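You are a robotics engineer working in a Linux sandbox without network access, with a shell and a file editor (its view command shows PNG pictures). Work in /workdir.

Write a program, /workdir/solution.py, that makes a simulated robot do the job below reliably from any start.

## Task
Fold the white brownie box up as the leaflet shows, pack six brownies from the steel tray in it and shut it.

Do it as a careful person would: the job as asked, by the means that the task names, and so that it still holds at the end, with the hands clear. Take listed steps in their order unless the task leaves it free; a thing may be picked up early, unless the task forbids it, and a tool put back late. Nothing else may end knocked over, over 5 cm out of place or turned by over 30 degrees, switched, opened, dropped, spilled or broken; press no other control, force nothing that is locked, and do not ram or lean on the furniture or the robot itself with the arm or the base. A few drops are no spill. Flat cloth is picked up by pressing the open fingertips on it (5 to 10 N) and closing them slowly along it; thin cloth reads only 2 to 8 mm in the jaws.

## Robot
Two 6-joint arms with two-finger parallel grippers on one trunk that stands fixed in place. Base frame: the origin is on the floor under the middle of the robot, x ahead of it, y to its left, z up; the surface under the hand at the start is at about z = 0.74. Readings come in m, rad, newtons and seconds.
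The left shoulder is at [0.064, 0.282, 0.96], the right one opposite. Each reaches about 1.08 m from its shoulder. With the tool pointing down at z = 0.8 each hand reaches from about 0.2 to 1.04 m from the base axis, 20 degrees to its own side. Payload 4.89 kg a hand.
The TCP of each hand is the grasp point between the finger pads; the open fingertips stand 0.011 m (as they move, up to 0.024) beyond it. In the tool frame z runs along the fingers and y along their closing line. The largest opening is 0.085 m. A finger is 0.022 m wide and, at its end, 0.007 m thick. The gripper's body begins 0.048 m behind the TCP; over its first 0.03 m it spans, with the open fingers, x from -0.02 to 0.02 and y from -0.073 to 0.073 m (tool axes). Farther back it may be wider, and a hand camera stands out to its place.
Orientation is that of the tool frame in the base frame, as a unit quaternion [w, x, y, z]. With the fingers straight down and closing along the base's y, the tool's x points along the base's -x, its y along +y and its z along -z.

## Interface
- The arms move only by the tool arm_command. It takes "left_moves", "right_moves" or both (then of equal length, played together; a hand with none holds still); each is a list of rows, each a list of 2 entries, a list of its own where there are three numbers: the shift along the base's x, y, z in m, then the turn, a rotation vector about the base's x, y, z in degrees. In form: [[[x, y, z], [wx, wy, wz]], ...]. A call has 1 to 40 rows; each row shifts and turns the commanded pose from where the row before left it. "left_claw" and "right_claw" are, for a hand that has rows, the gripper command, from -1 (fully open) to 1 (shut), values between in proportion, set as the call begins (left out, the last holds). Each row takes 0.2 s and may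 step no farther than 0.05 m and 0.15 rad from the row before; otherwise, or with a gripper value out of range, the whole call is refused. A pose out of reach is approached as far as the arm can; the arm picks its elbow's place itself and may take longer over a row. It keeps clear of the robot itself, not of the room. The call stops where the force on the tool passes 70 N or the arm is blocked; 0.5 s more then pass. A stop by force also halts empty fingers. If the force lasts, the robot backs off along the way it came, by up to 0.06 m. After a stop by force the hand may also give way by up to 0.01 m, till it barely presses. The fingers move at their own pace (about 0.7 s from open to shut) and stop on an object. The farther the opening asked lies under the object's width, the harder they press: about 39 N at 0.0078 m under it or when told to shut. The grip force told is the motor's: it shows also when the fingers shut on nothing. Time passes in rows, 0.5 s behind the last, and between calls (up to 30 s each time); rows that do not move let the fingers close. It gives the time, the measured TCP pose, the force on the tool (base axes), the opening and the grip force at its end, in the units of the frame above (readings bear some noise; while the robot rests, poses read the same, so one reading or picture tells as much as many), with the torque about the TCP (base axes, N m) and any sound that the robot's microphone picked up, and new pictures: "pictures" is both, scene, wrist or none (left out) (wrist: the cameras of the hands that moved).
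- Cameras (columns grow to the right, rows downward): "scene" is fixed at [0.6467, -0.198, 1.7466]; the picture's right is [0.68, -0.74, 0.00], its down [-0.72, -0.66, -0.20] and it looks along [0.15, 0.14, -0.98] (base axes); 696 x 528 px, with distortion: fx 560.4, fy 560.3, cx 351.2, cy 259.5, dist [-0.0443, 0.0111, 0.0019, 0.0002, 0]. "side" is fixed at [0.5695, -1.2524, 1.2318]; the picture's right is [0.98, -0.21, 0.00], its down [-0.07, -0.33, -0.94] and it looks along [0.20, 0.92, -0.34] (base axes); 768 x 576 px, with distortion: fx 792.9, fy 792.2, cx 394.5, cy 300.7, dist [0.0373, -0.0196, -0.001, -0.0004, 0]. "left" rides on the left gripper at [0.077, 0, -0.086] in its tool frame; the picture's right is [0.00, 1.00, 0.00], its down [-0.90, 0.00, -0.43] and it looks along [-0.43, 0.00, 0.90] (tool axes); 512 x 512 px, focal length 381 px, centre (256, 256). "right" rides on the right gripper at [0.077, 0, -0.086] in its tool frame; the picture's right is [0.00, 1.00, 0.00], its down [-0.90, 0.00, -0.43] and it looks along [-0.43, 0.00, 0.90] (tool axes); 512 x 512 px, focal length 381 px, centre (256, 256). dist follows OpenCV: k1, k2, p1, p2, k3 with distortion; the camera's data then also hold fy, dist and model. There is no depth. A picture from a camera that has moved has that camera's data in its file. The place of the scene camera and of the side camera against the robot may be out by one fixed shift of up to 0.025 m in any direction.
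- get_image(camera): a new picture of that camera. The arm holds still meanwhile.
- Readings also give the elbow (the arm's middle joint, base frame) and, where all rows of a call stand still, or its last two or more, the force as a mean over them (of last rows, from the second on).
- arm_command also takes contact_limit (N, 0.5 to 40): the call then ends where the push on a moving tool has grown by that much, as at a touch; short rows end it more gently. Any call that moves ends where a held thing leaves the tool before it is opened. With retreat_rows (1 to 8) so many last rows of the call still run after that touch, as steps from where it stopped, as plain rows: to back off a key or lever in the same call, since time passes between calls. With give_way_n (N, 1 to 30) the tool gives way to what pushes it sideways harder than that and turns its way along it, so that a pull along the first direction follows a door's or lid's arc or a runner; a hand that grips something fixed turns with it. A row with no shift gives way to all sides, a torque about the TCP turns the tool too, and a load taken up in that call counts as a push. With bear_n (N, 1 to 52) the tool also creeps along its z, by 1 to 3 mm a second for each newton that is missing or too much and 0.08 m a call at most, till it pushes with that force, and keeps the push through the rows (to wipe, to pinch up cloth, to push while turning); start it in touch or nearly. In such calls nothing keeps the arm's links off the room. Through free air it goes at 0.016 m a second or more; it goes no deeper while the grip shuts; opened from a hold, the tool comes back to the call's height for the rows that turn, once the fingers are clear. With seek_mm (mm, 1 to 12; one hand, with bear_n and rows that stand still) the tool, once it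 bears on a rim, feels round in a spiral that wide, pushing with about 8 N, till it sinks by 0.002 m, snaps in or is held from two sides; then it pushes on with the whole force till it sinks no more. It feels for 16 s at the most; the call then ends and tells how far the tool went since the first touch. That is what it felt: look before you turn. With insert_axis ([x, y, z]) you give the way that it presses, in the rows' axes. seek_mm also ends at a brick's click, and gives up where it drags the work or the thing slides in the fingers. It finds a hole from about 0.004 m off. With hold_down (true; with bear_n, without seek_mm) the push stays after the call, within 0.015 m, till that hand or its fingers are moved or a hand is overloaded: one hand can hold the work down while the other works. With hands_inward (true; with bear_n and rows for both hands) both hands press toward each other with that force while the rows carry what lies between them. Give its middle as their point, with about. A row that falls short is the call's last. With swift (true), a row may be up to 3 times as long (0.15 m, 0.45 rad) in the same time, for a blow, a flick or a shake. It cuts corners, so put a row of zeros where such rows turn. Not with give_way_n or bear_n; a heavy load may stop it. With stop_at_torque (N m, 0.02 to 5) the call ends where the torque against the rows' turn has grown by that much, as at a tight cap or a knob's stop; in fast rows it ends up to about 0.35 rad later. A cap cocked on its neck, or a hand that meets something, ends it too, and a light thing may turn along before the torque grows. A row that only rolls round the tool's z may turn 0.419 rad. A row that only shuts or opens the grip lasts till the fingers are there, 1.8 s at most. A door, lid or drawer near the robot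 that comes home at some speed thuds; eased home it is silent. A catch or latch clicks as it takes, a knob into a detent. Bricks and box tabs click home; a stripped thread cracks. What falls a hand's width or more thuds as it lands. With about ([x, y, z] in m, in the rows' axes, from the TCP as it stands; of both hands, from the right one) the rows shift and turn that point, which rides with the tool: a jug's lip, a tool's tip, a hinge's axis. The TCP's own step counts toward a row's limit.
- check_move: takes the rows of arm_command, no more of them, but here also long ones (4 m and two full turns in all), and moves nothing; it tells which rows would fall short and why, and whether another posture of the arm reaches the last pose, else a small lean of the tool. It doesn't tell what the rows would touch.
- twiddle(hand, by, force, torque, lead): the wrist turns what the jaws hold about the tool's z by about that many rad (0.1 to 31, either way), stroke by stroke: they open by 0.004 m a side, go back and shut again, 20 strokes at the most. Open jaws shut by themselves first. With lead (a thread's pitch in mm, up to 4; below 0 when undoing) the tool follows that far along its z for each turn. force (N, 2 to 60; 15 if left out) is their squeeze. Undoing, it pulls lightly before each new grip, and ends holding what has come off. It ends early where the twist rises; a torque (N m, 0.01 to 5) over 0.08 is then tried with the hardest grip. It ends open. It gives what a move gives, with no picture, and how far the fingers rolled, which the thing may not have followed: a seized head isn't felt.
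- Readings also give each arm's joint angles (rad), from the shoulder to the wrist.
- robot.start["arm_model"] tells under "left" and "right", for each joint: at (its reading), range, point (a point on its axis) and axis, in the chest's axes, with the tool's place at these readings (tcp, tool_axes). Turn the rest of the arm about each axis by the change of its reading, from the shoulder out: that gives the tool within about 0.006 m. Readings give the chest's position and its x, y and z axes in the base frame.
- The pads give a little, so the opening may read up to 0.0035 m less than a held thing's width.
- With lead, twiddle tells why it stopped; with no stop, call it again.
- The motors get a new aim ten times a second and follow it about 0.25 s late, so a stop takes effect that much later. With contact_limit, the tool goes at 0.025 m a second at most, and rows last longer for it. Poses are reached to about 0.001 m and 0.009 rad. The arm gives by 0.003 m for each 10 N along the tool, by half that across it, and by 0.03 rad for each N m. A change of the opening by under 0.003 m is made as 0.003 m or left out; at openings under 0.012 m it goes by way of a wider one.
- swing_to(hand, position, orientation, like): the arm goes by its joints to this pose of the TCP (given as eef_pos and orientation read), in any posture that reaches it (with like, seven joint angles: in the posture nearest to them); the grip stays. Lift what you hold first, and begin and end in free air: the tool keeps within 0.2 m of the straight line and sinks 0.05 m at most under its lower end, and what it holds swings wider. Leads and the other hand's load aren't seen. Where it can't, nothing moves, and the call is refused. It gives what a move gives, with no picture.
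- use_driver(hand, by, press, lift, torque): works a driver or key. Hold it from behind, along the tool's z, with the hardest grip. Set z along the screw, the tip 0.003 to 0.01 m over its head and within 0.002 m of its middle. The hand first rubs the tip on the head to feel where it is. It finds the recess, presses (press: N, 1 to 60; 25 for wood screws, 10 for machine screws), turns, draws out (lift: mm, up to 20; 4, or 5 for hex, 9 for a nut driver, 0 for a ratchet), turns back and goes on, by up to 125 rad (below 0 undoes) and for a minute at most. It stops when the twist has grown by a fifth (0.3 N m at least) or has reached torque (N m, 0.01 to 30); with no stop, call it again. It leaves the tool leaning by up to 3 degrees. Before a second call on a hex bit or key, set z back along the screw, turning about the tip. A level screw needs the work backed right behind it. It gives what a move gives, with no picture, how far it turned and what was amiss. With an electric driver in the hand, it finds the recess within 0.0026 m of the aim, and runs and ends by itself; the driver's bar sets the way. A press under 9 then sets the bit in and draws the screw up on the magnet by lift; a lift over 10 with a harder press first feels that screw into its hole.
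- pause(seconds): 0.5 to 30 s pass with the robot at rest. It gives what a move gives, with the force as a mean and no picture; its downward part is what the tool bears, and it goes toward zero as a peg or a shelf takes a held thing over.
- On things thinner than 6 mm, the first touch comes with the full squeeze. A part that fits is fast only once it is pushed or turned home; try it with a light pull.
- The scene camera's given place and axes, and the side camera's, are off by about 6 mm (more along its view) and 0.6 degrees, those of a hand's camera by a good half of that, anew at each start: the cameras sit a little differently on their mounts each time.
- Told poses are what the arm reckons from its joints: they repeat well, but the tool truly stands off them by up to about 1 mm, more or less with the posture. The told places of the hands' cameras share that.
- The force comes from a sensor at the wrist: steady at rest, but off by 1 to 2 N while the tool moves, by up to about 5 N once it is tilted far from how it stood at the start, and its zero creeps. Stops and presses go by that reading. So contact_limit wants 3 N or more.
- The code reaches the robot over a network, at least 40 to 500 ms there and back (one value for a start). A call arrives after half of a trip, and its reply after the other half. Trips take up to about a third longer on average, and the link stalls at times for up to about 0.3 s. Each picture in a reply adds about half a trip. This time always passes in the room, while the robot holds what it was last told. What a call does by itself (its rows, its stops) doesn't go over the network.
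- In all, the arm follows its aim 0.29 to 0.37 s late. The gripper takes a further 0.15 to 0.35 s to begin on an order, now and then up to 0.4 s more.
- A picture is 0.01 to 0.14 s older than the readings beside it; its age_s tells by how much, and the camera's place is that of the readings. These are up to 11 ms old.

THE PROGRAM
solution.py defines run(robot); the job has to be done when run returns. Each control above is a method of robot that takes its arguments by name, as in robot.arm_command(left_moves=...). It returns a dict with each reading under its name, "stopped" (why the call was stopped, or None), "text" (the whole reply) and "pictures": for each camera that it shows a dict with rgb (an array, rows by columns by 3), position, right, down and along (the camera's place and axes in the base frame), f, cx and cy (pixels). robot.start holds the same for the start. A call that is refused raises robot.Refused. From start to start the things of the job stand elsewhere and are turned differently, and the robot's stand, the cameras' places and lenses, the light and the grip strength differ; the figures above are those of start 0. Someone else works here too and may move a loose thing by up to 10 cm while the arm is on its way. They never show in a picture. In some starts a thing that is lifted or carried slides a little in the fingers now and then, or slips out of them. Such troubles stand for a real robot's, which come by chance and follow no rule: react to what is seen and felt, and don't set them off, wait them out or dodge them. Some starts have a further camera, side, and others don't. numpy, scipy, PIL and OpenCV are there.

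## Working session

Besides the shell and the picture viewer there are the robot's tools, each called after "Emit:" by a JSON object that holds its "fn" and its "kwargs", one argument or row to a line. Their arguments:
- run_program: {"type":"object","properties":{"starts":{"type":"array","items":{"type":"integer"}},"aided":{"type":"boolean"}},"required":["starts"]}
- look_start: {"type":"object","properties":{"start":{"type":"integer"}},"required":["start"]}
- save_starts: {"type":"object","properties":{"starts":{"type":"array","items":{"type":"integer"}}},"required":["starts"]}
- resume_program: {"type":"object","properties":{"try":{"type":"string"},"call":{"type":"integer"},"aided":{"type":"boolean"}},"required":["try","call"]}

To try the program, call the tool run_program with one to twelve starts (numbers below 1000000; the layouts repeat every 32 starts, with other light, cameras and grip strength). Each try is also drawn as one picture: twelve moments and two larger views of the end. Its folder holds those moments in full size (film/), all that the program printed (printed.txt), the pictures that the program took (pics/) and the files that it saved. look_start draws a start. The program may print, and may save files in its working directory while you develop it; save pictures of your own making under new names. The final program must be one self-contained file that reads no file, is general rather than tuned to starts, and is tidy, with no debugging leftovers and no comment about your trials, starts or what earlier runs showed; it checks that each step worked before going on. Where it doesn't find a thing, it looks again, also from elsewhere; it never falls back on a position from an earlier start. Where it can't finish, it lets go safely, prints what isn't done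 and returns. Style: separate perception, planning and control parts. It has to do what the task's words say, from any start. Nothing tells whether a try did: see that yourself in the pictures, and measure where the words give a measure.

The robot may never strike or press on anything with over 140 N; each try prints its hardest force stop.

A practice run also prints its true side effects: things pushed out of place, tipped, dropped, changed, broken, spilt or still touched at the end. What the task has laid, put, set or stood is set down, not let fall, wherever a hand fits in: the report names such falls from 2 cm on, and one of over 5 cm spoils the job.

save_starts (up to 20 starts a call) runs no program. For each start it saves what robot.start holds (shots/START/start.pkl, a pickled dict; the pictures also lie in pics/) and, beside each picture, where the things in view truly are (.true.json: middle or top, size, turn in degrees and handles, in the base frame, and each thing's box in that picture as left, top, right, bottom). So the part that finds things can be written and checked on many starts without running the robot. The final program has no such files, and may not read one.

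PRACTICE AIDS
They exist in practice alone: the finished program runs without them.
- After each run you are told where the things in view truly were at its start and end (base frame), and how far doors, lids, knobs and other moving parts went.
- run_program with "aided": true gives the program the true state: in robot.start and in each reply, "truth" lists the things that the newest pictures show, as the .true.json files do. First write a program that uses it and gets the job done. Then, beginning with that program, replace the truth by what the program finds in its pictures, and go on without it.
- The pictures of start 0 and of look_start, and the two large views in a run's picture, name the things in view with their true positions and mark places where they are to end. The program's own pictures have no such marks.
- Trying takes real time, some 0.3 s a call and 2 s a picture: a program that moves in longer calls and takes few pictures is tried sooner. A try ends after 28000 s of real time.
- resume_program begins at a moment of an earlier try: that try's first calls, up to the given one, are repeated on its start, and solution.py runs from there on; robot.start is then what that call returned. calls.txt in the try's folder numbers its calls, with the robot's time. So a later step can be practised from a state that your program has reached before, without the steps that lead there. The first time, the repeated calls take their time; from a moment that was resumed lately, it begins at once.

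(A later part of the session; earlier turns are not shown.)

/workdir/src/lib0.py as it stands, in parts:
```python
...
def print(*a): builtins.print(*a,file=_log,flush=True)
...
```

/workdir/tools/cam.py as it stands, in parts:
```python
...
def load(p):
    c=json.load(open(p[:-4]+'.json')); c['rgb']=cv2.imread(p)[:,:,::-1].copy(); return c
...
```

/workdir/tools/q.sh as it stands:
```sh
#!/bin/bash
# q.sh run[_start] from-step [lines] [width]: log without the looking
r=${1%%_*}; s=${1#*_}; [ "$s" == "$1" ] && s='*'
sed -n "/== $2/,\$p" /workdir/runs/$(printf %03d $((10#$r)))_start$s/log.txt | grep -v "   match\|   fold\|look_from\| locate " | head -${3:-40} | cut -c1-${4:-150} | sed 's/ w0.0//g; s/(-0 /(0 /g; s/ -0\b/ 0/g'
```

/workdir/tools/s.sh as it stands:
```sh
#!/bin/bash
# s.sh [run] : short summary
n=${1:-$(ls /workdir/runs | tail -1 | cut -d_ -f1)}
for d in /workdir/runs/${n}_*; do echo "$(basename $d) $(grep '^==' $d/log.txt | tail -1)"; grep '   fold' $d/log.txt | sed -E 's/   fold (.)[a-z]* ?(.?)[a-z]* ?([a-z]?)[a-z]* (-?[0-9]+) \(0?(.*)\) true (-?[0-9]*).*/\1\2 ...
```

Emit:
{"fn": "run_program", "kwargs": {
  "starts": [41,42,43,44,46,47,48,49],
  "aided": true
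}}

```text
start 41: the program ran to its end; ended at 702 s after 325 calls; force stops 0; side effects: none; picture: runs/053_start41/film.png
truly, at the start (base frame, m): white brownie box middle [0.776, -0.175, 0.741], turned -171.0 degrees; brownie middle [0.883, 0.106, 0.753], turned -70.0 degrees; white brownie box inside top [0.776, -0.177, 0.743], turned -171.0 degrees; brownie middle [0.818, 0.087, 0.753], turned -76.0 degrees; brownie middle [0.753, 0.068, 0.753], turned -73.0 degrees; brownie middle [0.736, 0.125, 0.753], turned -76.0 degrees; brownie middle [0.866, 0.164, 0.753], turned -73.0 degrees; brownie middle [0.801, 0.144, 0.753], turned -70.0 degrees; white brownie box right side middle [0.664, -0.193, 0.741], turned to -0.0 degrees (shut 90.0, open 0.0); white brownie box right back ear middle [0.683, -0.309, 0.741], turned to 0.0 degrees (shut 90.0, open 0.0); white brownie box right front ear middle [0.646, -0.077, 0.741], turned to -0.0 degrees (shut 90.0, open 0.0); white brownie box back wall middle [0.795, -0.292, 0.741], turned to -0.0 degrees (shut 90.0, open 0.0); white brownie box right lid wing middle [0.712, -0.423, 0.741], turned to 0.0 degrees (shut 90.0, open 0.0); white brownie box front wall middle [0.757, -0.058, 0.741], turned to -0.0 degrees (shut 90.0, open 0.0); white brownie box lid middle [0.813, -0.403, 0.741], turned to 0.0 degrees (shut 90.0, open 0.0); white brownie box wall top middle [0.753, -0.029, 0.741], turned to -0.0 degrees (shut 90.0, open 0.0)
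truly, at the end (base frame, m): white brownie box middle [0.699, -0.134, 0.741], turned -178.0 degrees; brownie middle [0.75, -0.166, 0.752], turned -88.0 degrees; white brownie box inside top [0.699, -0.135, 0.743], turned -178.0 degrees; brownie middle [0.749, -0.108, 0.752], turned -88.0 degrees; brownie middle [0.701, -0.167, 0.752], turned -88.0 degrees; brownie middle [0.701, -0.109, 0.752], turned -88.0 degrees; brownie middle [0.653, -0.169, 0.752], turned -89.0 degrees; brownie middle [0.65, -0.11, 0.752], turned -89.0 degrees; steel tray middle [0.809, 0.115, 0.745], turned -74.0 degrees; white brownie box lid middle [0.699, -0.141, 0.794], turned to 92.6 degrees (shut 90.0, open 0.0); white brownie box wall top middle [0.696, -0.045, 0.794], turned to 93.7 degrees (shut 90.0, open 0.0); white brownie box right lid wing middle [0.617, -0.14, 0.773], turned to 89.9 degrees (shut 90.0, open 0.0); white brownie box lid flap middle [0.696, -0.053, 0.772], turned to 87.2 degrees (shut 90.0, open 0.0); white brownie box right side middle [0.612, -0.136, 0.768], turned to 90.0 degrees (shut 90.0, open 0.0); white brownie box left lid wing middle [0.781, -0.135, 0.773], turned to 89.7 degrees (shut 90.0, open 0.0); white brownie box inner wall middle [0.696, -0.049, 0.768], turned to 85.5 degrees (shut 90.0, open 0.0)
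truly, parts that move: white brownie box right side turns from 90 (shut) to 0 (open) degrees: -0 at the start, -0 to 161 on the way, 90 at the end; white brownie box right back ear turns from 90 (shut) to 0 (open) degrees: 0 at the start, -78.4 to 148.6 on the way, 89.5 at the end; white brownie box right front ear turns from 90 (shut) to 0 (open) degrees: -0 at the start, -78.5 to 150.9 on the way, 89.6 at the end; white brownie box back wall turns from 90 (shut) to 0 (open) degrees: -0 at the start, -0.5 to 90.5 on the way, 87.6 at the end; white brownie box right lid wing turns from 90 (shut) to 0 (open) degrees: 0 at the start, 0 to 172 on the way, 89.9 at the end; white brownie box front wall turns from 90 (shut) to 0 (open) degrees: -0 at the start, -0 to 90.5 on the way, 89.5 at the end; white brownie box lid turns from 90 (shut) to 0 (open) degrees: 0 at the start, -2.4 to 92.6 on the way, 92.6 at the end; white brownie box wall top turns from 90 (shut) to 0 (open) degrees: -0 at the start, -0.1 to 98 on the way, 93.7 at the end

start 42: the program ran to its end; ended at 719 s after 324 calls; force stops 0; side effects: none; picture: runs/053_start42/film.png
truly, at the start (base frame, m): white brownie box middle [0.742, -0.234, 0.741], turned -169.0 degrees; brownie middle [0.736, 0.14, 0.753], turned -96.0 degrees; white brownie box inside top [0.742, -0.236, 0.743], turned -169.0 degrees; brownie middle [0.872, 0.132, 0.753], turned -93.0 degrees; brownie middle [0.733, 0.08, 0.753], turned -93.0 degrees; brownie middle [0.801, 0.076, 0.753], turned -96.0 degrees; brownie middle [0.804, 0.136, 0.753], turned -90.0 degrees; brownie middle [0.869, 0.072, 0.753], turned -90.0 degrees; steel tray middle [0.802, 0.106, 0.745], turned -93.0 degrees;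 white brownie box right front ear middle [0.608, -0.14, 0.741], turned to -0.0 degrees (shut 90.0, open 0.0); white brownie box right side middle [0.631, -0.256, 0.741], turned to 0.0 degrees (shut 90.0, open 0.0); white brownie box inner wall middle [0.708, -0.06, 0.741], turned to -0.0 degrees (shut 90.0, open 0.0); white brownie box front wall middle [0.719, -0.118, 0.741], turned to -0.0 degrees (shut 90.0, open 0.0); white brownie box wall top middle [0.713, -0.089, 0.741], turned to -0.0 degrees (shut 90.0, open 0.0); white brownie box right back ear middle [0.653, -0.371, 0.741], turned to 0.0 degrees (shut 90.0, open 0.0); white brownie box back wall middle [0.764, -0.35, 0.741], turned to -0.0 degrees (shut 90.0, open 0.0)
truly, at the end (base frame, m): white brownie box middle [0.696, -0.12, 0.741], turned -179.0 degrees; brownie middle [0.745, -0.152, 0.752], turned -89.0 degrees; white brownie box inside top [0.696, -0.122, 0.743], turned -179.0 degrees; brownie middle [0.747, -0.094, 0.752], turned -89.0 degrees; brownie middle [0.697, -0.153, 0.752], turned -89.0 degrees; brownie middle [0.696, -0.095, 0.752], turned -89.0 degrees; brownie middle [0.647, -0.154, 0.752], turned -90.0 degrees; brownie middle [0.647, -0.095, 0.752], turned -89.0 degrees; white brownie box lid middle [0.696, -0.128, 0.794], turned to 92.5 degrees (shut 90.0, open 0.0); steel tray middle [0.802, 0.106, 0.745], turned -93.0 degrees; white brownie box wall top middle [0.694, -0.032, 0.794], turned to 93.7 degrees (shut 90.0, open 0.0); white brownie box right lid wing middle [0.614, -0.125, 0.773], turned to 89.9 degrees (shut 90.0, open 0.0); white brownie box lid flap middle [0.695, -0.04, 0.772], turned to 87.2 degrees (shut 90.0, open 0.0); white brownie box right side middle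 [0.609, -0.122, 0.768], turned to 90.0 degrees (shut 90.0, open 0.0); white brownie box left lid wing middle [0.778, -0.123, 0.773], turned to 90.2 degrees (shut 90.0, open 0.0); white brownie box inner wall middle [0.694, -0.036, 0.768], turned to 85.5 degrees (shut 90.0, open 0.0)
truly, parts that move: white brownie box right front ear turns from 90 (shut) to 0 (open) degrees: -0 at the start, -78.8 to 150.4 on the way, 89.6 at the end; white brownie box right side turns from 90 (shut) to 0 (open) degrees: 0 at the start, 0 to 161.1 on the way, 90 at the end; white brownie box inner wall turns from 90 (shut) to 0 (open) degrees: -0 at the start, -0 to 109 on the way, 85.5 at the end; white brownie box front wall turns from 90 (shut) to 0 (open) degrees: -0 at the start, -0.3 to 90.5 on the way, 89.5 at the end; white brownie box wall top turns from 90 (shut) to 0 (open) degrees: -0 at the start, -0.1 to 98.2 on the way, 93.7 at the end; white brownie box right back ear turns from 90 (shut) to 0 (open) degrees: 0 at the start, -78.7 to 150.5 on the way, 89.5 at the end; white brownie box back wall turns from 90 (shut) to 0 (open) degrees: -0 at the start, -0.6 to 90.5 on the way, 87.6 at the end; white brownie box right lid wing turns from 90 (shut) to 0 (open) degrees: 0 at the start, 0 to 172 on the way, 89.9 at the end

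start 43: the program ran to its end; ended at 853 s after 511 calls; force stops 0; side effects: none; picture: runs/053_start43/film.png
truly, at the start (base frame, m): white brownie box middle [0.831, -0.16, 0.741], turned 163.0 degrees; brownie middle [0.785, 0.171, 0.753], turned -82.0 degrees; white brownie box inside top [0.831, -0.162, 0.743], turned 163.0 degrees; brownie middle [0.858, 0.117, 0.753], turned -82.0 degrees; brownie middle [0.853, 0.177, 0.753], turned -85.0 degrees; brownie middle [0.79, 0.111, 0.753], turned -88.0 degrees; brownie middle [0.717, 0.165, 0.753], turned -88.0 degrees; brownie middle [0.723, 0.105, 0.753], turned -85.0 degrees; steel tray middle [0.788, 0.141, 0.745], turned -85.0 degrees; white brownie box right back ear middle [0.689, -0.24, 0.741], turned to 0.0 degrees (shut 90.0, open 0.0); white brownie box right side middle [0.723, -0.127, 0.741], turned to 0.0 degrees (shut 90.0, open 0.0); white brownie box right lid wing middle [0.665, -0.355, 0.741], turned to 0.0 degrees (shut 90.0, open 0.0); white brownie box right front ear middle [0.757, -0.015, 0.741], turned to -0.0 degrees (shut 90.0, open 0.0); white brownie box back wall middle [0.797, -0.273, 0.741], turned to -0.0 degrees (shut 90.0, open 0.0); white brownie box inner wall middle [0.883, 0.01, 0.741], turned to -0.0 degrees (shut 90.0, open 0.0); white brownie box lid middle [0.765, -0.381, 0.741], turned to 0.0 degrees (shut 90.0, open 0.0)
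truly, at the end (base frame, m): white brownie box middle [0.747, -0.087, 0.741], turned -177.0 degrees; brownie middle [0.785, 0.188, 0.753], turned -87.0 degrees; white brownie box inside top [0.747, -0.089, 0.743], turned -177.0 degrees; brownie middle [0.853, 0.129, 0.753], turned -85.0 degrees; brownie middle [0.853, 0.188, 0.753], turned -89.0 degrees; brownie middle [0.785, 0.128, 0.753], turned -92.0 degrees; brownie middle [0.718, 0.188, 0.753], turned -93.0 degrees; brownie middle [0.727, 0.108, 0.753], turned -88.0 degrees; white brownie box left side middle [0.833, -0.083, 0.768], turned to 90.2 degrees (shut 90.0, open 0.0); white brownie box left back ear middle [0.809, -0.174, 0.768], turned to 86.9 degrees (shut 90.0, open 0.0); white brownie box wall top middle [0.743, 0.001, 0.794], turned to 94.8 degrees (shut 90.0, open 0.0); white brownie box back wall middle [0.753, -0.205, 0.742], turned to 2.1 degrees (shut 90.0, open 0.0); white brownie box right back ear middle [0.694, -0.18, 0.768], turned to 86.5 degrees (shut 90.0, open 0.0); white brownie box inner wall middle [0.743, -0.002, 0.768], turned to 84.5 degrees (shut 90.0, open 0.0); white brownie box front wall middle [0.742, 0.005, 0.768], turned to 89.5 degrees (shut 90.0, open 0.0); white brownie box right side middle [0.661, -0.091, 0.768], turned to 90.0 degrees (shut 90.0, open 0.0)
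truly, parts that move: white brownie box right back ear turns from 90 (shut) to 0 (open) degrees: 0 at the start, -78.5 to 150 on the way, 86.5 at the end; white brownie box right side turns from 90 (shut) to 0 (open) degrees: 0 at the start, 0 to 161.1 on the way, 90 at the end; white brownie box right lid wing turns from 90 (shut) to 0 (open) degrees: 0 at the start, 0 to 172 on the way, 90.4 at the end; white brownie box right front ear turns from 90 (shut) to 0 (open) degrees: -0 at the start, -78.6 to 150.7 on the way, 89.6 at the end; white brownie box back wall turns from 90 (shut) to 0 (open) degrees: -0 at the start, -0.6 to 78.3 on the way, 2.1 at the end; white brownie box inner wall turns from 90 (shut) to 0 (open) degrees: -0 at the start, -0 to 108.8 on the way, 84.5 at the end; white brownie box lid turns from 90 (shut) to 0 (open) degrees: 0 at the start, -2.4 to 0.5 on the way, -2.4 at the end; white brownie box left back ear turns from 90 (shut) to 0 (open) degrees: 0 at the start, -78.5 to 150.5 on the way, 86.9 at the end

start 44: the program ran to its end; ended at 675 s after 325 calls; force stops 0; side effects: none; picture: runs/053_start44/film.png
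truly, at the start (base frame, m): white brownie box middle [0.778, -0.157, 0.741], turned 169.0 degrees; brownie middle [0.82, 0.13, 0.753], turned -91.0 degrees; white brownie box inside top [0.778, -0.159, 0.743], turned 169.0 degrees; brownie middle [0.818, 0.19, 0.753], turned -85.0 degrees; brownie middle [0.752, 0.128, 0.753], turned -88.0 degrees; brownie middle [0.886, 0.193, 0.753], turned -88.0 degrees; brownie middle [0.75, 0.188, 0.753], turned -91.0 degrees; brownie middle [0.888, 0.133, 0.753], turned -85.0 degrees; white brownie box right back ear middle [0.645, -0.25, 0.741], turned to 0.0 degrees (shut 90.0, open 0.0); white brownie box right side middle [0.667, -0.135, 0.741], turned to 0.0 degrees (shut 90.0, open 0.0); white brownie box right lid wing middle [0.632, -0.367, 0.741], turned to 0.0 degrees (shut 90.0, open 0.0); steel tray middle [0.819, 0.16, 0.745], turned -88.0 degrees; white brownie box back wall middle [0.755, -0.273, 0.741], turned to -0.0 degrees (shut 90.0, open 0.0); white brownie box lid middle [0.733, -0.384, 0.741], turned to 0.0 degrees (shut 90.0, open 0.0); white brownie box right front ear middle [0.691, -0.02, 0.741], turned to -0.0 degrees (shut 90.0, open 0.0); white brownie box inner wall middle [0.813, 0.017, 0.741], turned to -0.0 degrees (shut 90.0, open 0.0)
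truly, at the end (base frame, m): white brownie box middle [0.696, -0.063, 0.741], turned -177.0 degrees; brownie middle [0.748, -0.092, 0.752], turned -87.0 degrees; white brownie box inside top [0.697, -0.065, 0.743], turned -177.0 degrees; brownie middle [0.744, -0.034, 0.752], turned -87.0 degrees; brownie middle [0.698, -0.095, 0.752], turned -87.0 degrees; brownie middle [0.695, -0.035, 0.752], turned -88.0 degrees; brownie middle [0.65, -0.097, 0.752], turned -88.0 degrees; brownie middle [0.647, -0.039, 0.752], turned -88.0 degrees; white brownie box lid middle [0.697, -0.07, 0.795], turned to 92.3 degrees (shut 90.0, open 0.0); white brownie box wall top middle [0.693, 0.025, 0.794], turned to 93.8 degrees (shut 90.0, open 0.0); steel tray middle [0.819, 0.16, 0.745], turned -88.0 degrees; white brownie box right lid wing middle [0.615, -0.07, 0.774], turned to 89.8 degrees (shut 90.0, open 0.0); white brownie box lid flap middle [0.693, 0.017, 0.773], turned to 87.3 degrees (shut 90.0, open 0.0); white brownie box right side middle [0.61, -0.067, 0.768], turned to 90.0 degrees (shut 90.0, open 0.0); white brownie box left lid wing middle [0.779, -0.063, 0.774], turned to 89.9 degrees (shut 90.0, open 0.0); white brownie box inner wall middle [0.693, 0.021, 0.768], turned to 85.5 degrees (shut 90.0, open 0.0)
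truly, parts that move: white brownie box right back ear turns from 90 (shut) to 0 (open) degrees: 0 at the start, -78.7 to 149.9 on the way, 89.5 at the end; white brownie box right side turns from 90 (shut) to 0 (open) degrees: 0 at the start, 0 to 161.1 on the way, 90 at the end; white brownie box right lid wing turns from 90 (shut) to 0 (open) degrees: 0 at the start, 0 to 172 on the way, 89.8 at the end; white brownie box back wall turns from 90 (shut) to 0 (open) degrees: -0 at the start, -0.3 to 90.5 on the way, 87.6 at the end; white brownie box lid turns from 90 (shut) to 0 (open) degrees: 0 at the start, -2.4 to 92.3 on the way, 92.3 at the end; white brownie box right front ear turns from 90 (shut) to 0 (open) degrees: -0 at the start, -78.7 to 149.4 on the way, 89.6 at the end; white brownie box inner wall turns from 90 (shut) to 0 (open) degrees: -0 at the start, -0 to 108.8 on the way, 85.5 at the end; white brownie box left back ear turns from 90 (shut) to 0 (open) degrees: 0 at the start, -78.9 to 151.2 on the way, 89.5 at the end

start 46: the program ran to its end; ended at 777 s after 329 calls; force stops 0; side effects: none; picture: runs/053_start46/film.png
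truly, at the start (base frame, m): white brownie box middle [0.782, -0.096, 0.741], turned 173.0 degrees; brownie middle [0.792, 0.242, 0.753], turned -85.0 degrees; white brownie box inside top [0.782, -0.097, 0.743], turned 173.0 degrees; brownie middle [0.863, 0.185, 0.753], turned -85.0 degrees; brownie middle [0.725, 0.239, 0.753], turned -91.0 degrees; brownie middle [0.86, 0.245, 0.753], turned -88.0 degrees; brownie middle [0.727, 0.18, 0.753], turned -88.0 degrees; brownie middle [0.795, 0.182, 0.753], turned -91.0 degrees; white brownie box right back ear middle [0.655, -0.198, 0.741], turned to 0.0 degrees (shut 90.0, open 0.0); white brownie box right side middle [0.67, -0.081, 0.741], turned to 0.0 degrees (shut 90.0, open 0.0); steel tray middle [0.794, 0.212, 0.745], turned -88.0 degrees; white brownie box right lid wing middle [0.65, -0.316, 0.741], turned to 0.0 degrees (shut 90.0, open 0.0); white brownie box right front ear middle [0.685, 0.035, 0.741], turned to -0.0 degrees (shut 90.0, open 0.0); white brownie box back wall middle [0.767, -0.213, 0.741], turned to -0.0 degrees (shut 90.0, open 0.0); white brownie box lid middle [0.753, -0.325, 0.741], turned to 0.0 degrees (shut 90.0, open 0.0); white brownie box inner wall middle [0.804, 0.081, 0.741], turned to -0.0 degrees (shut 90.0, open 0.0)
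truly, at the end (base frame, m): white brownie box middle [0.699, -0.01, 0.741], turned -177.0 degrees; brownie middle [0.752, -0.039, 0.752], turned -86.0 degrees; white brownie box inside top [0.699, -0.012, 0.743], turned -177.0 degrees; brownie middle [0.747, 0.018, 0.752], turned -87.0 degrees; brownie middle [0.7, -0.042, 0.752], turned -87.0 degrees; brownie middle [0.699, 0.016, 0.752], turned -87.0 degrees; brownie middle [0.653, -0.045, 0.752], turned -87.0 degrees; brownie middle [0.649, 0.013, 0.752], turned -87.0 degrees; white brownie box lid middle [0.699, -0.018, 0.794], turned to 92.9 degrees (shut 90.0, open 0.0); steel tray middle [0.794, 0.212, 0.745], turned -88.0 degrees; white brownie box wall top middle [0.694, 0.078, 0.794], turned to 93.6 degrees (shut 90.0, open 0.0); white brownie box right lid wing middle [0.617, -0.019, 0.773], turned to 91.0 degrees (shut 90.0, open 0.0); white brownie box lid flap middle [0.694, 0.07, 0.771], turned to 86.8 degrees (shut 90.0, open 0.0); white brownie box right side middle [0.612, -0.015, 0.768], turned to 90.0 degrees (shut 90.0, open 0.0); white brownie box left lid wing middle [0.78, -0.01, 0.773], turned to 90.9 degrees (shut 90.0, open 0.0); white brownie box inner wall middle [0.694, 0.074, 0.768], turned to 85.7 degrees (shut 90.0, open 0.0)
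truly, parts that move: white brownie box right back ear turns from 90 (shut) to 0 (open) degrees: 0 at the start, -78.4 to 149 on the way, 89.5 at the end; white brownie box right side turns from 90 (shut) to 0 (open) degrees: 0 at the start, 0 to 161 on the way, 90 at the end; white brownie box right lid wing turns from 90 (shut) to 0 (open) degrees: 0 at the start, 0 to 172 on the way, 91 at the end; white brownie box right front ear turns from 90 (shut) to 0 (open) degrees: -0 at the start, -78.4 to 150.7 on the way, 89.6 at the end; white brownie box back wall turns from 90 (shut) to 0 (open) degrees: -0 at the start, -0.9 to 90.5 on the way, 87.6 at the end; white brownie box lid turns from 90 (shut) to 0 (open) degrees: 0 at the start, -2.4 to 92.9 on the way, 92.9 at the end; white brownie box inner wall turns from 90 (shut) to 0 (open) degrees: -0 at the start, -0 to 108.6 on the way, 85.7 at the end; white brownie box left back ear turns from 90 (shut) to 0 (open) degrees: 0 at the start, -78.1 to 151 on the way, 89.5 at the end

start 47: the program ran to its end; ended at 666 s after 339 calls; force stops 0; side effects: none; picture: runs/053_start47/film.png
truly, at the start (base frame, m): white brownie box middle [0.792, -0.201, 0.741], turned -165.0 degrees; brownie middle [0.818, 0.061, 0.753], turned -95.0 degrees; white brownie box inside top [0.792, -0.203, 0.743], turned -165.0 degrees; brownie middle [0.888, 0.118, 0.753], turned -92.0 degrees; brownie middle [0.82, 0.121, 0.753], turned -89.0 degrees; brownie middle [0.886, 0.058, 0.753], turned -89.0 degrees; brownie middle [0.75, 0.064, 0.753], turned -92.0 degrees; brownie middle [0.752, 0.124, 0.753], turned -95.0 degrees; white brownie box right back ear middle [0.713, -0.344, 0.741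], turned to 0.0 degrees (shut 90.0, open 0.0); white brownie box right side middle [0.683, -0.231, 0.741], turned to 0.0 degrees (shut 90.0, open 0.0); white brownie box back wall middle [0.823, -0.316, 0.741], turned to -0.0 degrees (shut 90.0, open 0.0); white brownie box right lid wing middle [0.754, -0.455, 0.741], turned to 0.0 degrees (shut 90.0, open 0.0); steel tray middle [0.819, 0.091, 0.745], turned -92.0 degrees; white brownie box lid middle [0.852, -0.425, 0.741], turned to 0.0 degrees (shut 90.0, open 0.0); white brownie box right front ear middle [0.652, -0.117, 0.741], turned to -0.0 degrees (shut 90.0, open 0.0); white brownie box front wall middle [0.761, -0.087, 0.741], turned to -0.0 degrees (shut 90.0, open 0.0)
truly, at the end (base frame, m): white brownie box middle [0.7, -0.132, 0.741], turned 179.0 degrees; brownie middle [0.749, -0.165, 0.752], turned -91.0 degrees; white brownie box inside top [0.7, -0.134, 0.743], turned 179.0 degrees; brownie middle [0.752, -0.106, 0.752], turned -90.0 degrees; brownie middle [0.701, -0.163, 0.752], turned -91.0 degrees; brownie middle [0.701, -0.105, 0.752], turned -91.0 degrees; brownie middle [0.653, -0.163, 0.752], turned -91.0 degrees; brownie middle [0.653, -0.104, 0.752], turned -91.0 degrees; white brownie box lid middle [0.7, -0.139, 0.794], turned to 92.6 degrees (shut 90.0, open 0.0); steel tray middle [0.819, 0.091, 0.745], turned -92.0 degrees; white brownie box wall top middle [0.701, -0.044, 0.794], turned to 93.5 degrees (shut 90.0, open 0.0); white brownie box right lid wing middle [0.618, -0.135, 0.773], turned to 89.5 degrees (shut 90.0, open 0.0); white brownie box lid flap middle [0.701, -0.052, 0.772], turned to 87.1 degrees (shut 90.0, open 0.0); white brownie box right side middle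 [0.614, -0.131, 0.768], turned to 90.0 degrees (shut 90.0, open 0.0); white brownie box left lid wing middle [0.782, -0.137, 0.773], turned to 89.3 degrees (shut 90.0, open 0.0); white brownie box inner wall middle [0.701, -0.047, 0.768], turned to 85.7 degrees (shut 90.0, open 0.0)
truly, parts that move: white brownie box right back ear turns from 90 (shut) to 0 (open) degrees: 0 at the start, -78.2 to 149.4 on the way, 89.5 at the end; white brownie box right side turns from 90 (shut) to 0 (open) degrees: 0 at the start, 0 to 161 on the way, 90 at the end; white brownie box back wall turns from 90 (shut) to 0 (open) degrees: -0 at the start, -0.2 to 90.5 on the way, 87.6 at the end; white brownie box right lid wing turns from 90 (shut) to 0 (open) degrees: 0 at the start, 0 to 172 on the way, 89.5 at the end; white brownie box lid turns from 90 (shut) to 0 (open) degrees: 0 at the start, -2.4 to 92.6 on the way, 92.6 at the end; white brownie box right front ear turns from 90 (shut) to 0 (open) degrees: -0 at the start, -78.2 to 150.9 on the way, 89.6 at the end; white brownie box front wall turns from 90 (shut) to 0 (open) degrees: -0 at the start, -0 to 90.5 on the way, 89.5 at the end; white brownie box left back ear turns from 90 (shut) to 0 (open) degrees: 0 at the start, -78.6 to 150.4 on the way, 89.5 at the end

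start 48: the program ran to its end; ended at 668 s after 327 calls; force stops 0; side effects: none; picture: runs/053_start48/film.png
truly, at the start (base frame, m): white brownie box middle [0.772, -0.211, 0.741], turned 171.0 degrees; brownie middle [0.911, 0.108, 0.753], turned -86.0 degrees; white brownie box inside top [0.772, -0.212, 0.743], turned 171.0 degrees; brownie middle [0.842, 0.168, 0.753], turned -86.0 degrees; brownie middle [0.774, 0.167, 0.753], turned -92.0 degrees; brownie middle [0.91, 0.168, 0.753], turned -89.0 degrees; brownie middle [0.843, 0.108, 0.753], turned -92.0 degrees; brownie middle [0.775, 0.107, 0.753], turned -89.0 degrees; white brownie box right back ear middle [0.641, -0.308, 0.741], turned to 0.0 degrees (shut 90.0, open 0.0); white brownie box right side middle [0.66, -0.192, 0.741], turned to -0.0 degrees (shut 90.0, open 0.0); white brownie box back wall middle [0.753, -0.327, 0.741], turned to -0.0 degrees (shut 90.0, open 0.0); white brownie box right lid wing middle [0.632, -0.425, 0.741], turned to 0.0 degrees (shut 90.0, open 0.0); white brownie box right front ear middle [0.68, -0.076, 0.741], turned to -0.0 degrees (shut 90.0, open 0.0); steel tray middle [0.842, 0.138, 0.745], turned -89.0 degrees; white brownie box lid middle [0.734, -0.439, 0.741], turned to 0.0 degrees (shut 90.0, open 0.0); white brownie box front wall middle [0.791, -0.094, 0.741], turned to -0.0 degrees (shut 90.0, open 0.0)
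truly, at the end (base frame, m): white brownie box middle [0.694, -0.083, 0.741], turned -178.0 degrees; brownie middle [0.743, -0.114, 0.752], turned -88.0 degrees; white brownie box inside top [0.694, -0.084, 0.743], turned -178.0 degrees; brownie middle [0.741, -0.054, 0.752], turned -88.0 degrees; brownie middle [0.692, -0.115, 0.752], turned -88.0 degrees; brownie middle [0.692, -0.056, 0.752], turned -88.0 degrees; brownie middle [0.645, -0.116, 0.752], turned -89.0 degrees; brownie middle [0.644, -0.057, 0.752], turned -88.0 degrees; white brownie box lid middle [0.695, -0.09, 0.794], turned to 93.0 degrees (shut 90.0, open 0.0); white brownie box wall top middle [0.691, 0.006, 0.794], turned to 93.7 degrees (shut 90.0, open 0.0); steel tray middle [0.842, 0.137, 0.745], turned -90.0 degrees; white brownie box right lid wing middle [0.612, -0.09, 0.773], turned to 89.4 degrees (shut 90.0, open 0.0); white brownie box right side middle [0.608, -0.086, 0.768], turned to 90.0 degrees (shut 90.0, open 0.0); white brownie box lid flap middle [0.691, -0.002, 0.771], turned to 86.8 degrees (shut 90.0, open 0.0); white brownie box left lid wing middle [0.777, -0.083, 0.773], turned to 89.4 degrees (shut 90.0, open 0.0); white brownie box inner wall middle [0.691, 0.002, 0.768], turned to 85.5 degrees (shut 90.0, open 0.0)
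truly, parts that move: white brownie box right back ear turns from 90 (shut) to 0 (open) degrees: 0 at the start, -78.3 to 149.3 on the way, 89.5 at the end; white brownie box right side turns from 90 (shut) to 0 (open) degrees: -0 at the start, -0 to 161 on the way, 90 at the end; white brownie box back wall turns from 90 (shut) to 0 (open) degrees: -0 at the start, -0.2 to 90.5 on the way, 87.6 at the end; white brownie box right lid wing turns from 90 (shut) to 0 (open) degrees: 0 at the start, 0 to 172 on the way, 89.4 at the end; white brownie box right front ear turns from 90 (shut) to 0 (open) degrees: -0 at the start, -78.4 to 149.9 on the way, 89.6 at the end; white brownie box lid turns from 90 (shut) to 0 (open) degrees: 0 at the start, -2.4 to 93 on the way, 93 at the end; white brownie box front wall turns from 90 (shut) to 0 (open) degrees: -0 at the start, -0 to 90.5 on the way, 89.5 at the end; white brownie box left back ear turns from 90 (shut) to 0 (open) degrees: 0 at the start, -78.6 to 150.8 on the way, 89.5 at the end

start 49: the program ran to its end; ended at 697 s after 334 calls; force stops 0; side effects: none; picture: runs/053_start49/film.png
truly, at the start (base frame, m): white brownie box middle [0.84, -0.144, 0.741], turned -177.0 degrees; brownie middle [0.873, 0.118, 0.753], turned -88.0 degrees; white brownie box inside top [0.84, -0.145, 0.743], turned -177.0 degrees; brownie middle [0.805, 0.12, 0.753], turned -94.0 degrees; brownie middle [0.739, 0.182, 0.753], turned -94.0 degrees; brownie middle [0.807, 0.18, 0.753], turned -88.0 degrees; brownie middle [0.875, 0.178, 0.753], turned -91.0 degrees; brownie middle [0.737, 0.122, 0.753], turned -91.0 degrees; white brownie box right back ear middle [0.733, -0.267, 0.741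], turned to 0.0 degrees (shut 90.0, open 0.0); white brownie box right side middle [0.727, -0.15, 0.741], turned to 0.0 degrees (shut 90.0, open 0.0); white brownie box right lid wing middle [0.75, -0.384, 0.741], turned to 0.0 degrees (shut 90.0, open 0.0); white brownie box back wall middle [0.846, -0.262, 0.741], turned to -0.0 degrees (shut 90.0, open 0.0); white brownie box lid middle [0.853, -0.375, 0.741], turned to 0.0 degrees (shut 90.0, open 0.0); white brownie box right front ear middle [0.72, -0.033, 0.741], turned to -0.0 degrees (shut 90.0, open 0.0); white brownie box front wall middle [0.833, -0.026, 0.741], turned to -0.0 degrees (shut 90.0, open 0.0); white brownie box left back ear middle [0.959, -0.255, 0.741], turned to 0.0 degrees (shut 90.0, open 0.0)
truly, at the end (base frame, m): white brownie box middle [0.746, -0.072, 0.741], turned -178.0 degrees; brownie middle [0.796, -0.102, 0.752], turned -89.0 degrees; white brownie box inside top [0.746, -0.074, 0.743], turned -178.0 degrees; brownie middle [0.794, -0.044, 0.752], turned -88.0 degrees; brownie middle [0.748, -0.105, 0.752], turned -88.0 degrees; brownie middle [0.744, -0.045, 0.752], turned -88.0 degrees; brownie middle [0.699, -0.105, 0.752], turned -88.0 degrees; brownie middle [0.695, -0.047, 0.752], turned -88.0 degrees; steel tray middle [0.806, 0.15, 0.745], turned -91.0 degrees; white brownie box lid middle [0.746, -0.079, 0.794], turned to 92.7 degrees (shut 90.0, open 0.0); white brownie box wall top middle [0.743, 0.016, 0.794], turned to 93.7 degrees (shut 90.0, open 0.0); white brownie box right lid wing middle [0.664, -0.078, 0.773], turned to 90.2 degrees (shut 90.0, open 0.0); white brownie box lid flap middle [0.743, 0.008, 0.772], turned to 87.0 degrees (shut 90.0,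 open 0.0); white brownie box right side middle [0.659, -0.075, 0.768], turned to 90.0 degrees (shut 90.0, open 0.0); white brownie box left lid wing middle [0.828, -0.073, 0.773], turned to 89.9 degrees (shut 90.0, open 0.0); white brownie box inner wall middle [0.743, 0.013, 0.768], turned to 85.5 degrees (shut 90.0, open 0.0)
truly, parts that move: white brownie box right back ear turns from 90 (shut) to 0 (open) degrees: 0 at the start, -78 to 150.1 on the way, 89.5 at the end; white brownie box right side turns from 90 (shut) to 0 (open) degrees: 0 at the start, 0 to 160.9 on the way, 90 at the end; white brownie box right lid wing turns from 90 (shut) to 0 (open) degrees: 0 at the start, 0 to 172 on the way, 90.2 at the end; white brownie box back wall turns from 90 (shut) to 0 (open) degrees: -0 at the start, -1 to 90.5 on the way, 87.6 at the end; white brownie box lid turns from 90 (shut) to 0 (open) degrees: 0 at the start, -2.4 to 92.7 on the way, 92.7 at the end; white brownie box right front ear turns from 90 (shut) to 0 (open) degrees: -0 at the start, -78.1 to 150.2 on the way, 89.6 at the end; white brownie box front wall turns from 90 (shut) to 0 (open) degrees: -0 at the start, -0 to 90.5 on the way, 89.5 at the end; white brownie box left back ear turns from 90 (shut) to 0 (open) degrees: 0 at the start, -78.2 to 149.9 on the way, 89.5 at the end
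```

```bash
cd /workdir && bash tools/s.sh | grep -v "^fs \|^real" | cut -c1-200
```

```text
053_start41 == end after call 325
053_start42 == end after call 324
#129 301s squeeze_walls L(-10 95 33.6) F(0 -2 1) w33.3 r:F(-2 9 29) B(1 8 0 y0 t0) iw=72 fw=89 wt=90 stopped in row 5 (left hand): the force on the tool changed by as much as was asked; the commanded 
053_start43 == pack after call 203 real 683
    raise Failure("not all brownies are in the box")
<run_path>.Failure: not all brownies are in the box
053_start44 == end after call 325
053_start46 == end after call 329
053_start47 == end after call 339
#129 275s squeeze_walls L(-11 92 33.2) F(-1 -2 0) w31.6 g1.1 r:F(-5 7 29) B(2 9 0 y0 t0) fw=89 wt=96 iw=62 stopped in row 5 (left hand): the force on the tool changed by as much as was asked; the comm
053_start48 == end after call 327
053_start49 == end after call 334
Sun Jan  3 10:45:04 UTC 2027
```

```bash
cd /workdir && cp -r src backup/src_053; bash tools/q.sh 53_43 slide_to_tray 42 130; for s in 41 42 43 44 46 47 48 49; do grep -m1 squeeze_walls runs/053_start$s/log.txt | cut -c1-130; done
```

```text
== slide_to_tray after call 191 real 659
#192 431s park_left L(15 -22 33.0) F(-2 -1 1) B(-1 2 0 y0 t0)
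#193 434s park_left L(0 339 220.7) F(0 0 -1)
#196 440s drag R(10 -66 89.1) F(1 0 1)
#197 443s drag R(10 -65 29.0) F(1 0 1)
#198 444s drag R(10 -65 26.7) F(-2 -1 11)
#199 446s drag R(79 31 26.9) F(-3 -6 13) B(58 89 0 y2 t0) bw=2
#200 448s drag R(79 33 51.1) F(0 0 0)
== pack after call 203 real 683
#204 452s pack R(-37 -216 318.0) F(0 0 1) w85.1 B(-1 2 0 y0 t0) lid=-2
#207 456s transfer L(-17 193 98.9) F(0 0 0) w85.1 B(1 1 0 y0 t0)
#209 458s transfer L(-17 193 98.9) F(0 0 0) w46.5
#210 459s transfer L(-16 192 53.1) F(0 0 0) w46.5
#211 461s transfer L(-17 193 31.5) F(0 0 0) w46.5
#212 463s transfer L(-17 193 32.0) F(0 0 0) w33.1 stopped in row 1 (left hand): the held thing left the tool
#215 466s carry L(-16 193 99.0) F(0 0 -1) w33.1
#217 469s carry L(45 -31 97.0) F(-1 0 0) w33.1
#219 470s transfer L(46 -31 97.3) F(0 1 0) w46.5
#220 471s transfer L(46 -31 100.1) F(0 0 -1) w46.5
#223 476s transfer L(-17 192 97.6) F(0 0 0) w85.1
#225 477s transfer L(-17 192 97.3) F(0 0 0) w46.5
#226 479s transfer L(-16 192 53.7) F(0 0 0) w46.5
#227 480s transfer L(-16 192 32.0) F(0 1 1) w46.5
#228 482s transfer L(-16 192 31.9) F(0 0 0) w33.1
#231 485s carry L(-16 192 98.6) F(0 0 0) w33.1
#233 488s carry L(46 -31 98.4) F(0 0 0) w33.1
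#235 491s carry L(46 -31 30.7) F(0 0 0) w33.1
#236 492s transfer L(46 -31 30.6) F(0 0 0) w46.5
#237 494s transfer L(46 -30 99.8) F(0 0 -1) w46.5
#240 498s transfer L(-17 191 98.2) F(0 0 0) w85.1
#242 500s transfer L(-17 192 97.9) F(0 0 0) w46.5
#243 501s transfer L(-15 188 53.6) F(0 0 0) w46.5
#244 503s transfer L(-16 189 32.4) F(0 0 2) w46.5
#245 504s transfer L(-16 188 33.3) F(0 -2 4) w33.6 g1.2
#248 508s carry L(-15 189 97.8) F(0 0 -1) w33.1
#250 510s carry L(46 -31 97.5) F(0 0 0) w33.1
#252 514s carry L(46 -31 31.4) F(0 1 0) w33.1
#253 515s transfer L(46 -31 31.3) F(0 0 0) w46.5
#254 516s transfer L(46 -31 99.5) F(0 0 -1) w46.5
#257 521s transfer L(-15 188 98.7) F(0 0 0) w85.1
#259 522s transfer L(-15 188 98.6) F(0 0 0) w46.5
#260 524s transfer L(-14 186 53.5) F(0 0 0) w46.5
#129 296s squeeze_walls L(-11 85 29.9) F(2 -3 1) w32.9 g1.4 fw=89 iw=64 stopped in row 2 (left hand): the held thing left the tool
#129 301s squeeze_walls L(-10 95 33.6) F(0 -2 1) w33.3 r:F(-2 9 29) B(1 8 0 y0 t0) iw=72 fw=89 wt=90 stopped in row 5 (left hand):
#129 282s squeeze_walls L(-10 84 30.2) F(-1 -2 -0) w31.5 B(2 2 0 y0 t0) iw=64 fw=89 stopped in row 3 (left hand): the held thing l
#130 284s squeeze_walls L(-10 102 31.2) F(0 -17 2) w37.2 g9.0 r:F(-2 8 28) B(2 8 0 y0 t0) iw=92 fw=89 wt=78
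#129 321s squeeze_walls L(-9 101 32.1) F(0 -19 6) w36.0 g9.3 r:F(-2 8 30) B(1 10 0 y0 t0) iw=79 fw=89 wt=85 ffe=90
#129 275s squeeze_walls L(-11 92 33.2) F(-1 -2 0) w31.6 g1.1 r:F(-5 7 29) B(2 9 0 y0 t0) fw=89 wt=96 iw=62 stopped in row 5 (left 
#128 276s squeeze_walls L(-11 85 29.3) F(1 -2 0) w32.9 g1.3 fw=89 iw=64 stopped in row 3 (left hand): the held thing left the tool
#123 279s squeeze_walls L(-11 100 30.9) F(1 -16 1) w33.6 g8.5 r:F(-3 8 31) B(2 5 0 y0 t0) wt=73 iw=100
```

View /workdir/runs/053_start43/film.png

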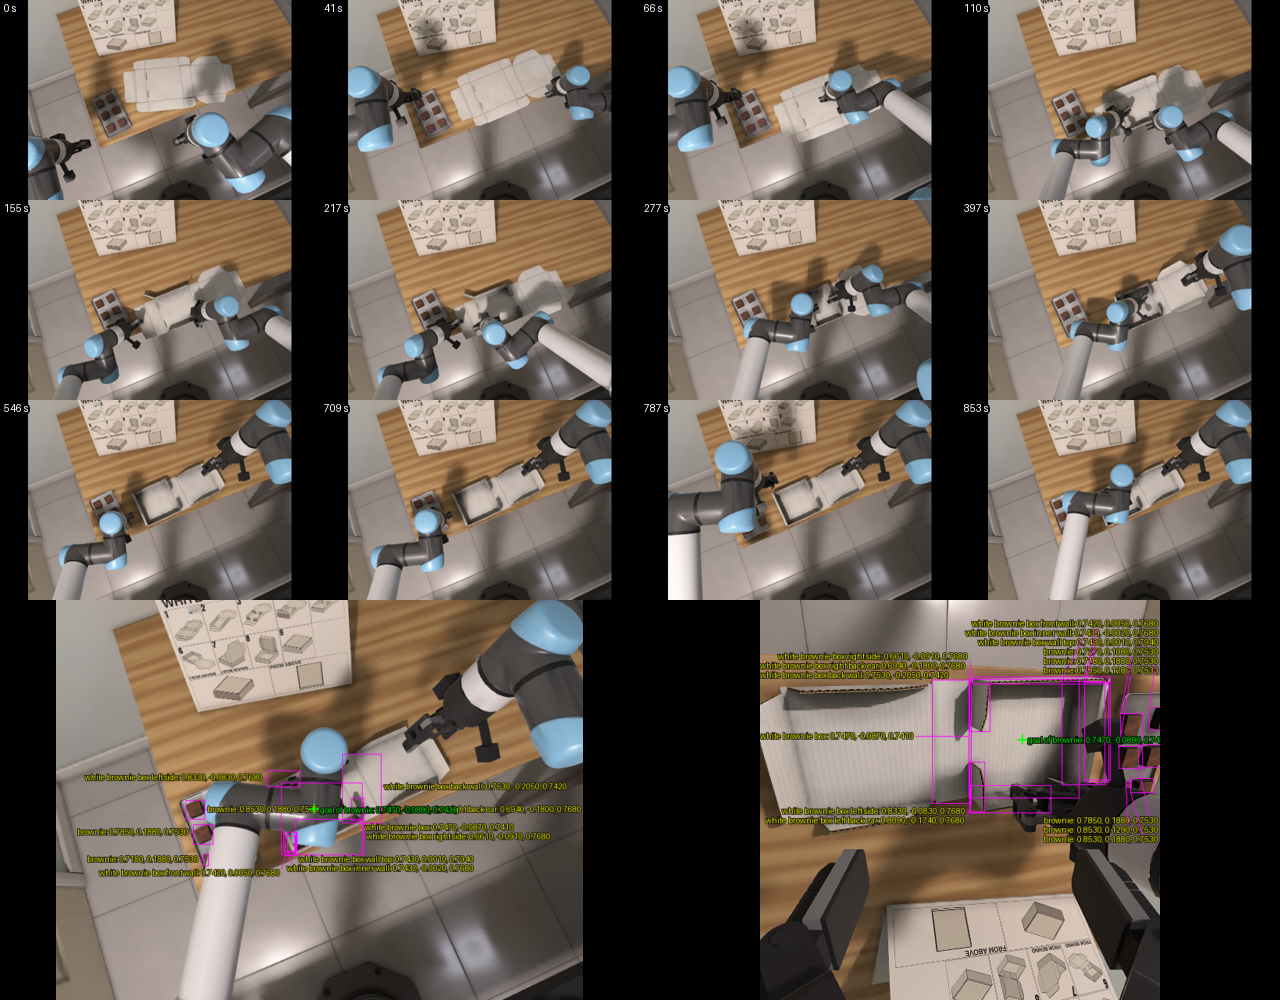

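```bash
cd /workdir && python3 - <<'EOF'
import pickle,glob,numpy as np,cv2
d='runs/053_start43/'
ims=[]
for n in (208,216,224,232):
    v=pickle.load(open(d+'v%03d.pkl'%n,'rb')); ims.append(np.asarray(v['pic']['rgb']))
    b=sorted(v['brownies'] or [],key=lambda x:x['centre'][0]+x['centre'][1])[:1]
    print(n,[{k:(np.round(x[k],4).tolist()) for k in x if k in('centre','size','yaw','tilt')} for x in b], v['box'][0])
cv2.imwrite('/tmp/a.png',cv2.resize(np.hstack(ims),None,fx=.7,fy=.7,interpolation=cv2.INTER_AREA)[...,::-1])
EOF
for d in runs/05[03]_*; do echo -n "$(basename $d) "; grep " carry " $d/log.txt | grep -o "w3[0-9.]* *g*[0-9.]*" | head -12 | tr '\n' ' ' | sed 's/w//g; s/ g/\//g'; echo; done
```

```text
208 [{'centre': [0.723, 0.105, 0.753], 'size': [0.036, 0.036, 0.019], 'yaw': -85.0, 'tilt': 0}] [ 0.74582689 -0.08816843  0.74      ]
216 [{'centre': [0.723, 0.104, 0.753], 'size': [0.036, 0.036, 0.019], 'yaw': -84.0, 'tilt': 0}] [ 0.74582689 -0.08816843  0.74      ]
224 [{'centre': [0.723, 0.104, 0.753], 'size': [0.036, 0.036, 0.019], 'yaw': -84.0, 'tilt': 0}] [ 0.746102   -0.08804757  0.74      ]
232 [{'centre': [0.723, 0.103, 0.753], 'size': [0.036, 0.036, 0.019], 'yaw': -84.0, 'tilt': 0}] [ 0.746102   -0.08804757  0.74      ]
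050_start32 33.6/1.1 33.6 33.6 33.6/0.7 33.6/1.0 33.6/0.9 34.0/1.2 33.6 33.6/1.3 32.5/2.9 32.5/3.3 32.5/3.1 
050_start34 33.6/1.8 33.6/1.8 33.6/1.9 33.6/2.0 33.6/1.5 33.6/1.2 33.6/1.6 33.6/1.3 33.6/1.3 33.6/1.5 33.9/1.3 33.9/1.2 
050_start36 33.2/1.6 33.2/1.3 33.2/1.8 33.6/1.3 33.6/1.4 33.6/1.9 33.2/1.1 33.2/0.8 33.2/1.3 32.1/3.4 32.1/2.9 32.1/3.4 
050_start38 34.0/1.7 34.0/1.3 34.0/1.8 33.3/2.5 33.3/1.9 33.5/2.7 34.0 34.0 34.0/0.9 34.0/1.6 34.0/1.8 34.0/1.1 
050_start39 33.5/2.0 33.5/2.0 33.5/2.1 34.1/1.5 34.1/1.7 34.1/1.2 33.5/2.2 33.5/1.7 33.5/1.9 33.5/2.6 33.5/1.9 33.5/1.7 
050_start41 
050_start42 
050_start43 
053_start41 34.1/1.8 34.1/1.6 34.1/1.0 34.1/2.1 34.1/1.5 34.1/1.7 34.1/1.8 34.1/1.5 34.1/1.6 34.1/2.0 34.1/1.8 34.1/1.7 
053_start42 32.9/2.9 32.9/3.4 32.9/2.1 32.9/2.9 32.9/2.3 32.9/2.9 33.3/2.1 33.3/1.7 33.3/2.0 33.6/1.7 33.6/1.5 33.6/1.6 
053_start43 33.1 33.1 33.1 33.1 33.1 33.1 33.1 33.1 33.1 33.1 33.1 33.1 
053_start44 34.0/1.0 34.0/1.0 34.0/1.3 33.6/1.7 33.6/1.7 33.6/1.5 34.0/0.9 34.0/1.4 34.0/1.3 33.6/1.2 33.6/1.6 34.0/1.4 
053_start46 33.5/1.1 33.5/1.5 33.5/1.1 33.5/1.2 33.5/2.2 33.5/1.2 33.8/1.2 33.8/0.7 33.8 33.5/1.7 33.5/2.3 33.5/1.9 
053_start47 33.6/2.0 33.6/1.9 33.6/1.7 33.1/1.2 33.1/1.8 33.1/2.0 33.6/0.9 33.6/1.0 33.6/0.8 33.6/0.9 33.1/1.9 33.1/1.8 
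053_start48 33.5/2.0 33.5/1.8 33.5/1.0 33.5/1.4 33.5/0.8 33.5/1.1 33.5/1.5 33.5/1.8 33.5/2.3 33.5/1.6 34.1/1.7 34.1/1.2 
053_start49 32.4/3.1 32.4/2.6 32.4/3.3 33.6/1.6 33.6/1.3 33.6/1.8 32.0/3.3 32.0/3.2 32.4/3.3 33.6/2.1 33.6/2.0 33.6/1.9 
```

View /tmp/a.png

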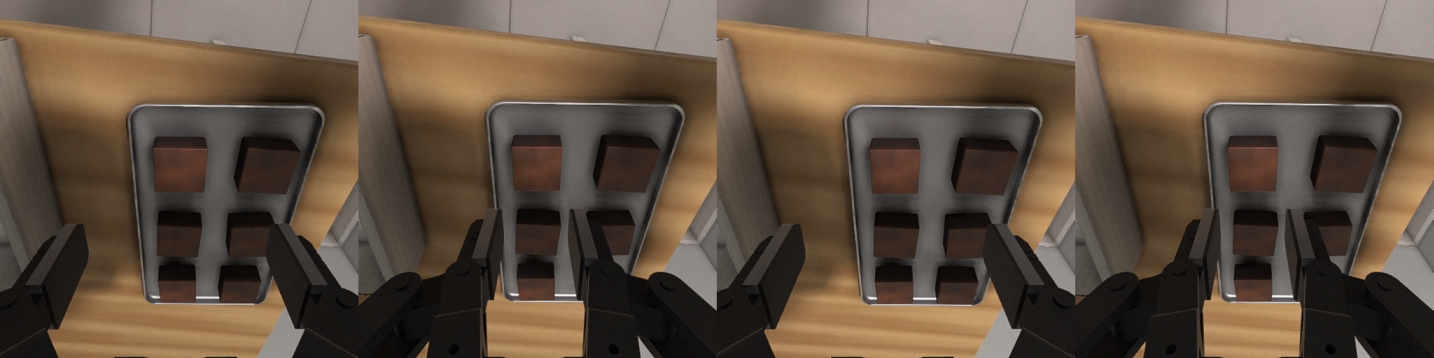

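```bash
cd /workdir && python3 - <<'EOF'
import pickle,glob,re,numpy as np,cv2
out=[]
for d in sorted(glob.glob('runs/05[03]_*')+glob.glob('runs/049_*')):
    L=open(d+'/log.txt').read()
    ns=[(int(m.group(1)),m.group(2)) for m in re.finditer(r'#(\d+) \d+s carry (L\(-?\d+ -?\d+ \d\d.*)',L)]
    k=0
    for n,t in ns:
        f=d+'/v%03d.pkl'%(n+1)
        if glob.glob(f) and int(t.split()[1])<60:
            v=pickle.load(open(f,'rb')); im=np.asarray(v['pic']['rgb']); print(d,n,t[:60]); out.append(im[280:440,170:340]); k+=1
            if k>=2: break
cv2.imwrite('/tmp/a.png',cv2.resize(np.hstack(out[:6]),None,fx=1.6,fy=1.6)[...,::-1])
EOF
grep "transfer" runs/053_start43/log.txt | grep "w3" | cut -c1-90 | awk '{print $1,$9,$10,$11}' | tr '\n' '|'
```

```text
runs/049_start13 218 L(45 -31 97.6) F(-1 -0 0) w32.5 g2.7
runs/049_start13 243 L(46 27 98.1) F(-0 -0 -1) w32.5 g2.7
runs/049_start25 215 L(46 -31 97.9) F(0 -1 -1) w33.1 g2.5
runs/049_start25 232 L(46 27 97.3) F(-1 -1 -1) w32.8 g3.1
runs/049_start26 217 L(45 -31 98.3) F(0 -1 0) w33.6 g1.7
runs/049_start26 237 L(45 27 96.9) F(-1 0 0) w33.6 g1.1
runs/049_start3 210 L(46 -31 97.7) F(0 0 -0) w33.6 g1.1
runs/049_start3 228 L(45 29 98.3) F(0 -0 0) w33.6
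runs/049_start8 225 L(42 -31 98.2) F(0 0 -0) w31.5 g3.1
runs/049_start8 252 L(45 27 97.4) F(1 -0 -0) w31.5 g2.7
runs/050_start32 254 L(-3 -32 97.4) F(-0 0 0) w33.6
runs/050_start39 286 L(-53 -31 98.0) F(0 0 -0) w33.2
runs/053_start43 217 L(45 -31 97.0) F(-1 0 -0) w33.1
runs/053_start43 233 L(46 -31 98.4) F(0 0 -0) w33.1
runs/053_start46 279 L(-52 -31 98.0) F(-0 -1 -0) w33.8
#212 0) w33.1 stopped|#228 0) w33.1 |#245 4) w33.6 g1.2|#262 0) w34.0 g2.0|#279 1) w34.0 g2.8|#296 0) w34.0 g2.3|#313 0) w34.0 g2.6|#330 0) w34.0 g2.6|#347 0) w34.0 g2.6|#364 0) w34.0 g2.3|#381 0) w34.0 g2.9|#398 0) w34.0 g2.5|#415 1) w34.0 g3.0|#432 0) w34.0 g2.8|#449 1) w34.0 g2.3|#466 0) w33.6 g2.9|#483 0) w34.0 g2.5|#500 -0) w34.0 g2.2|
```

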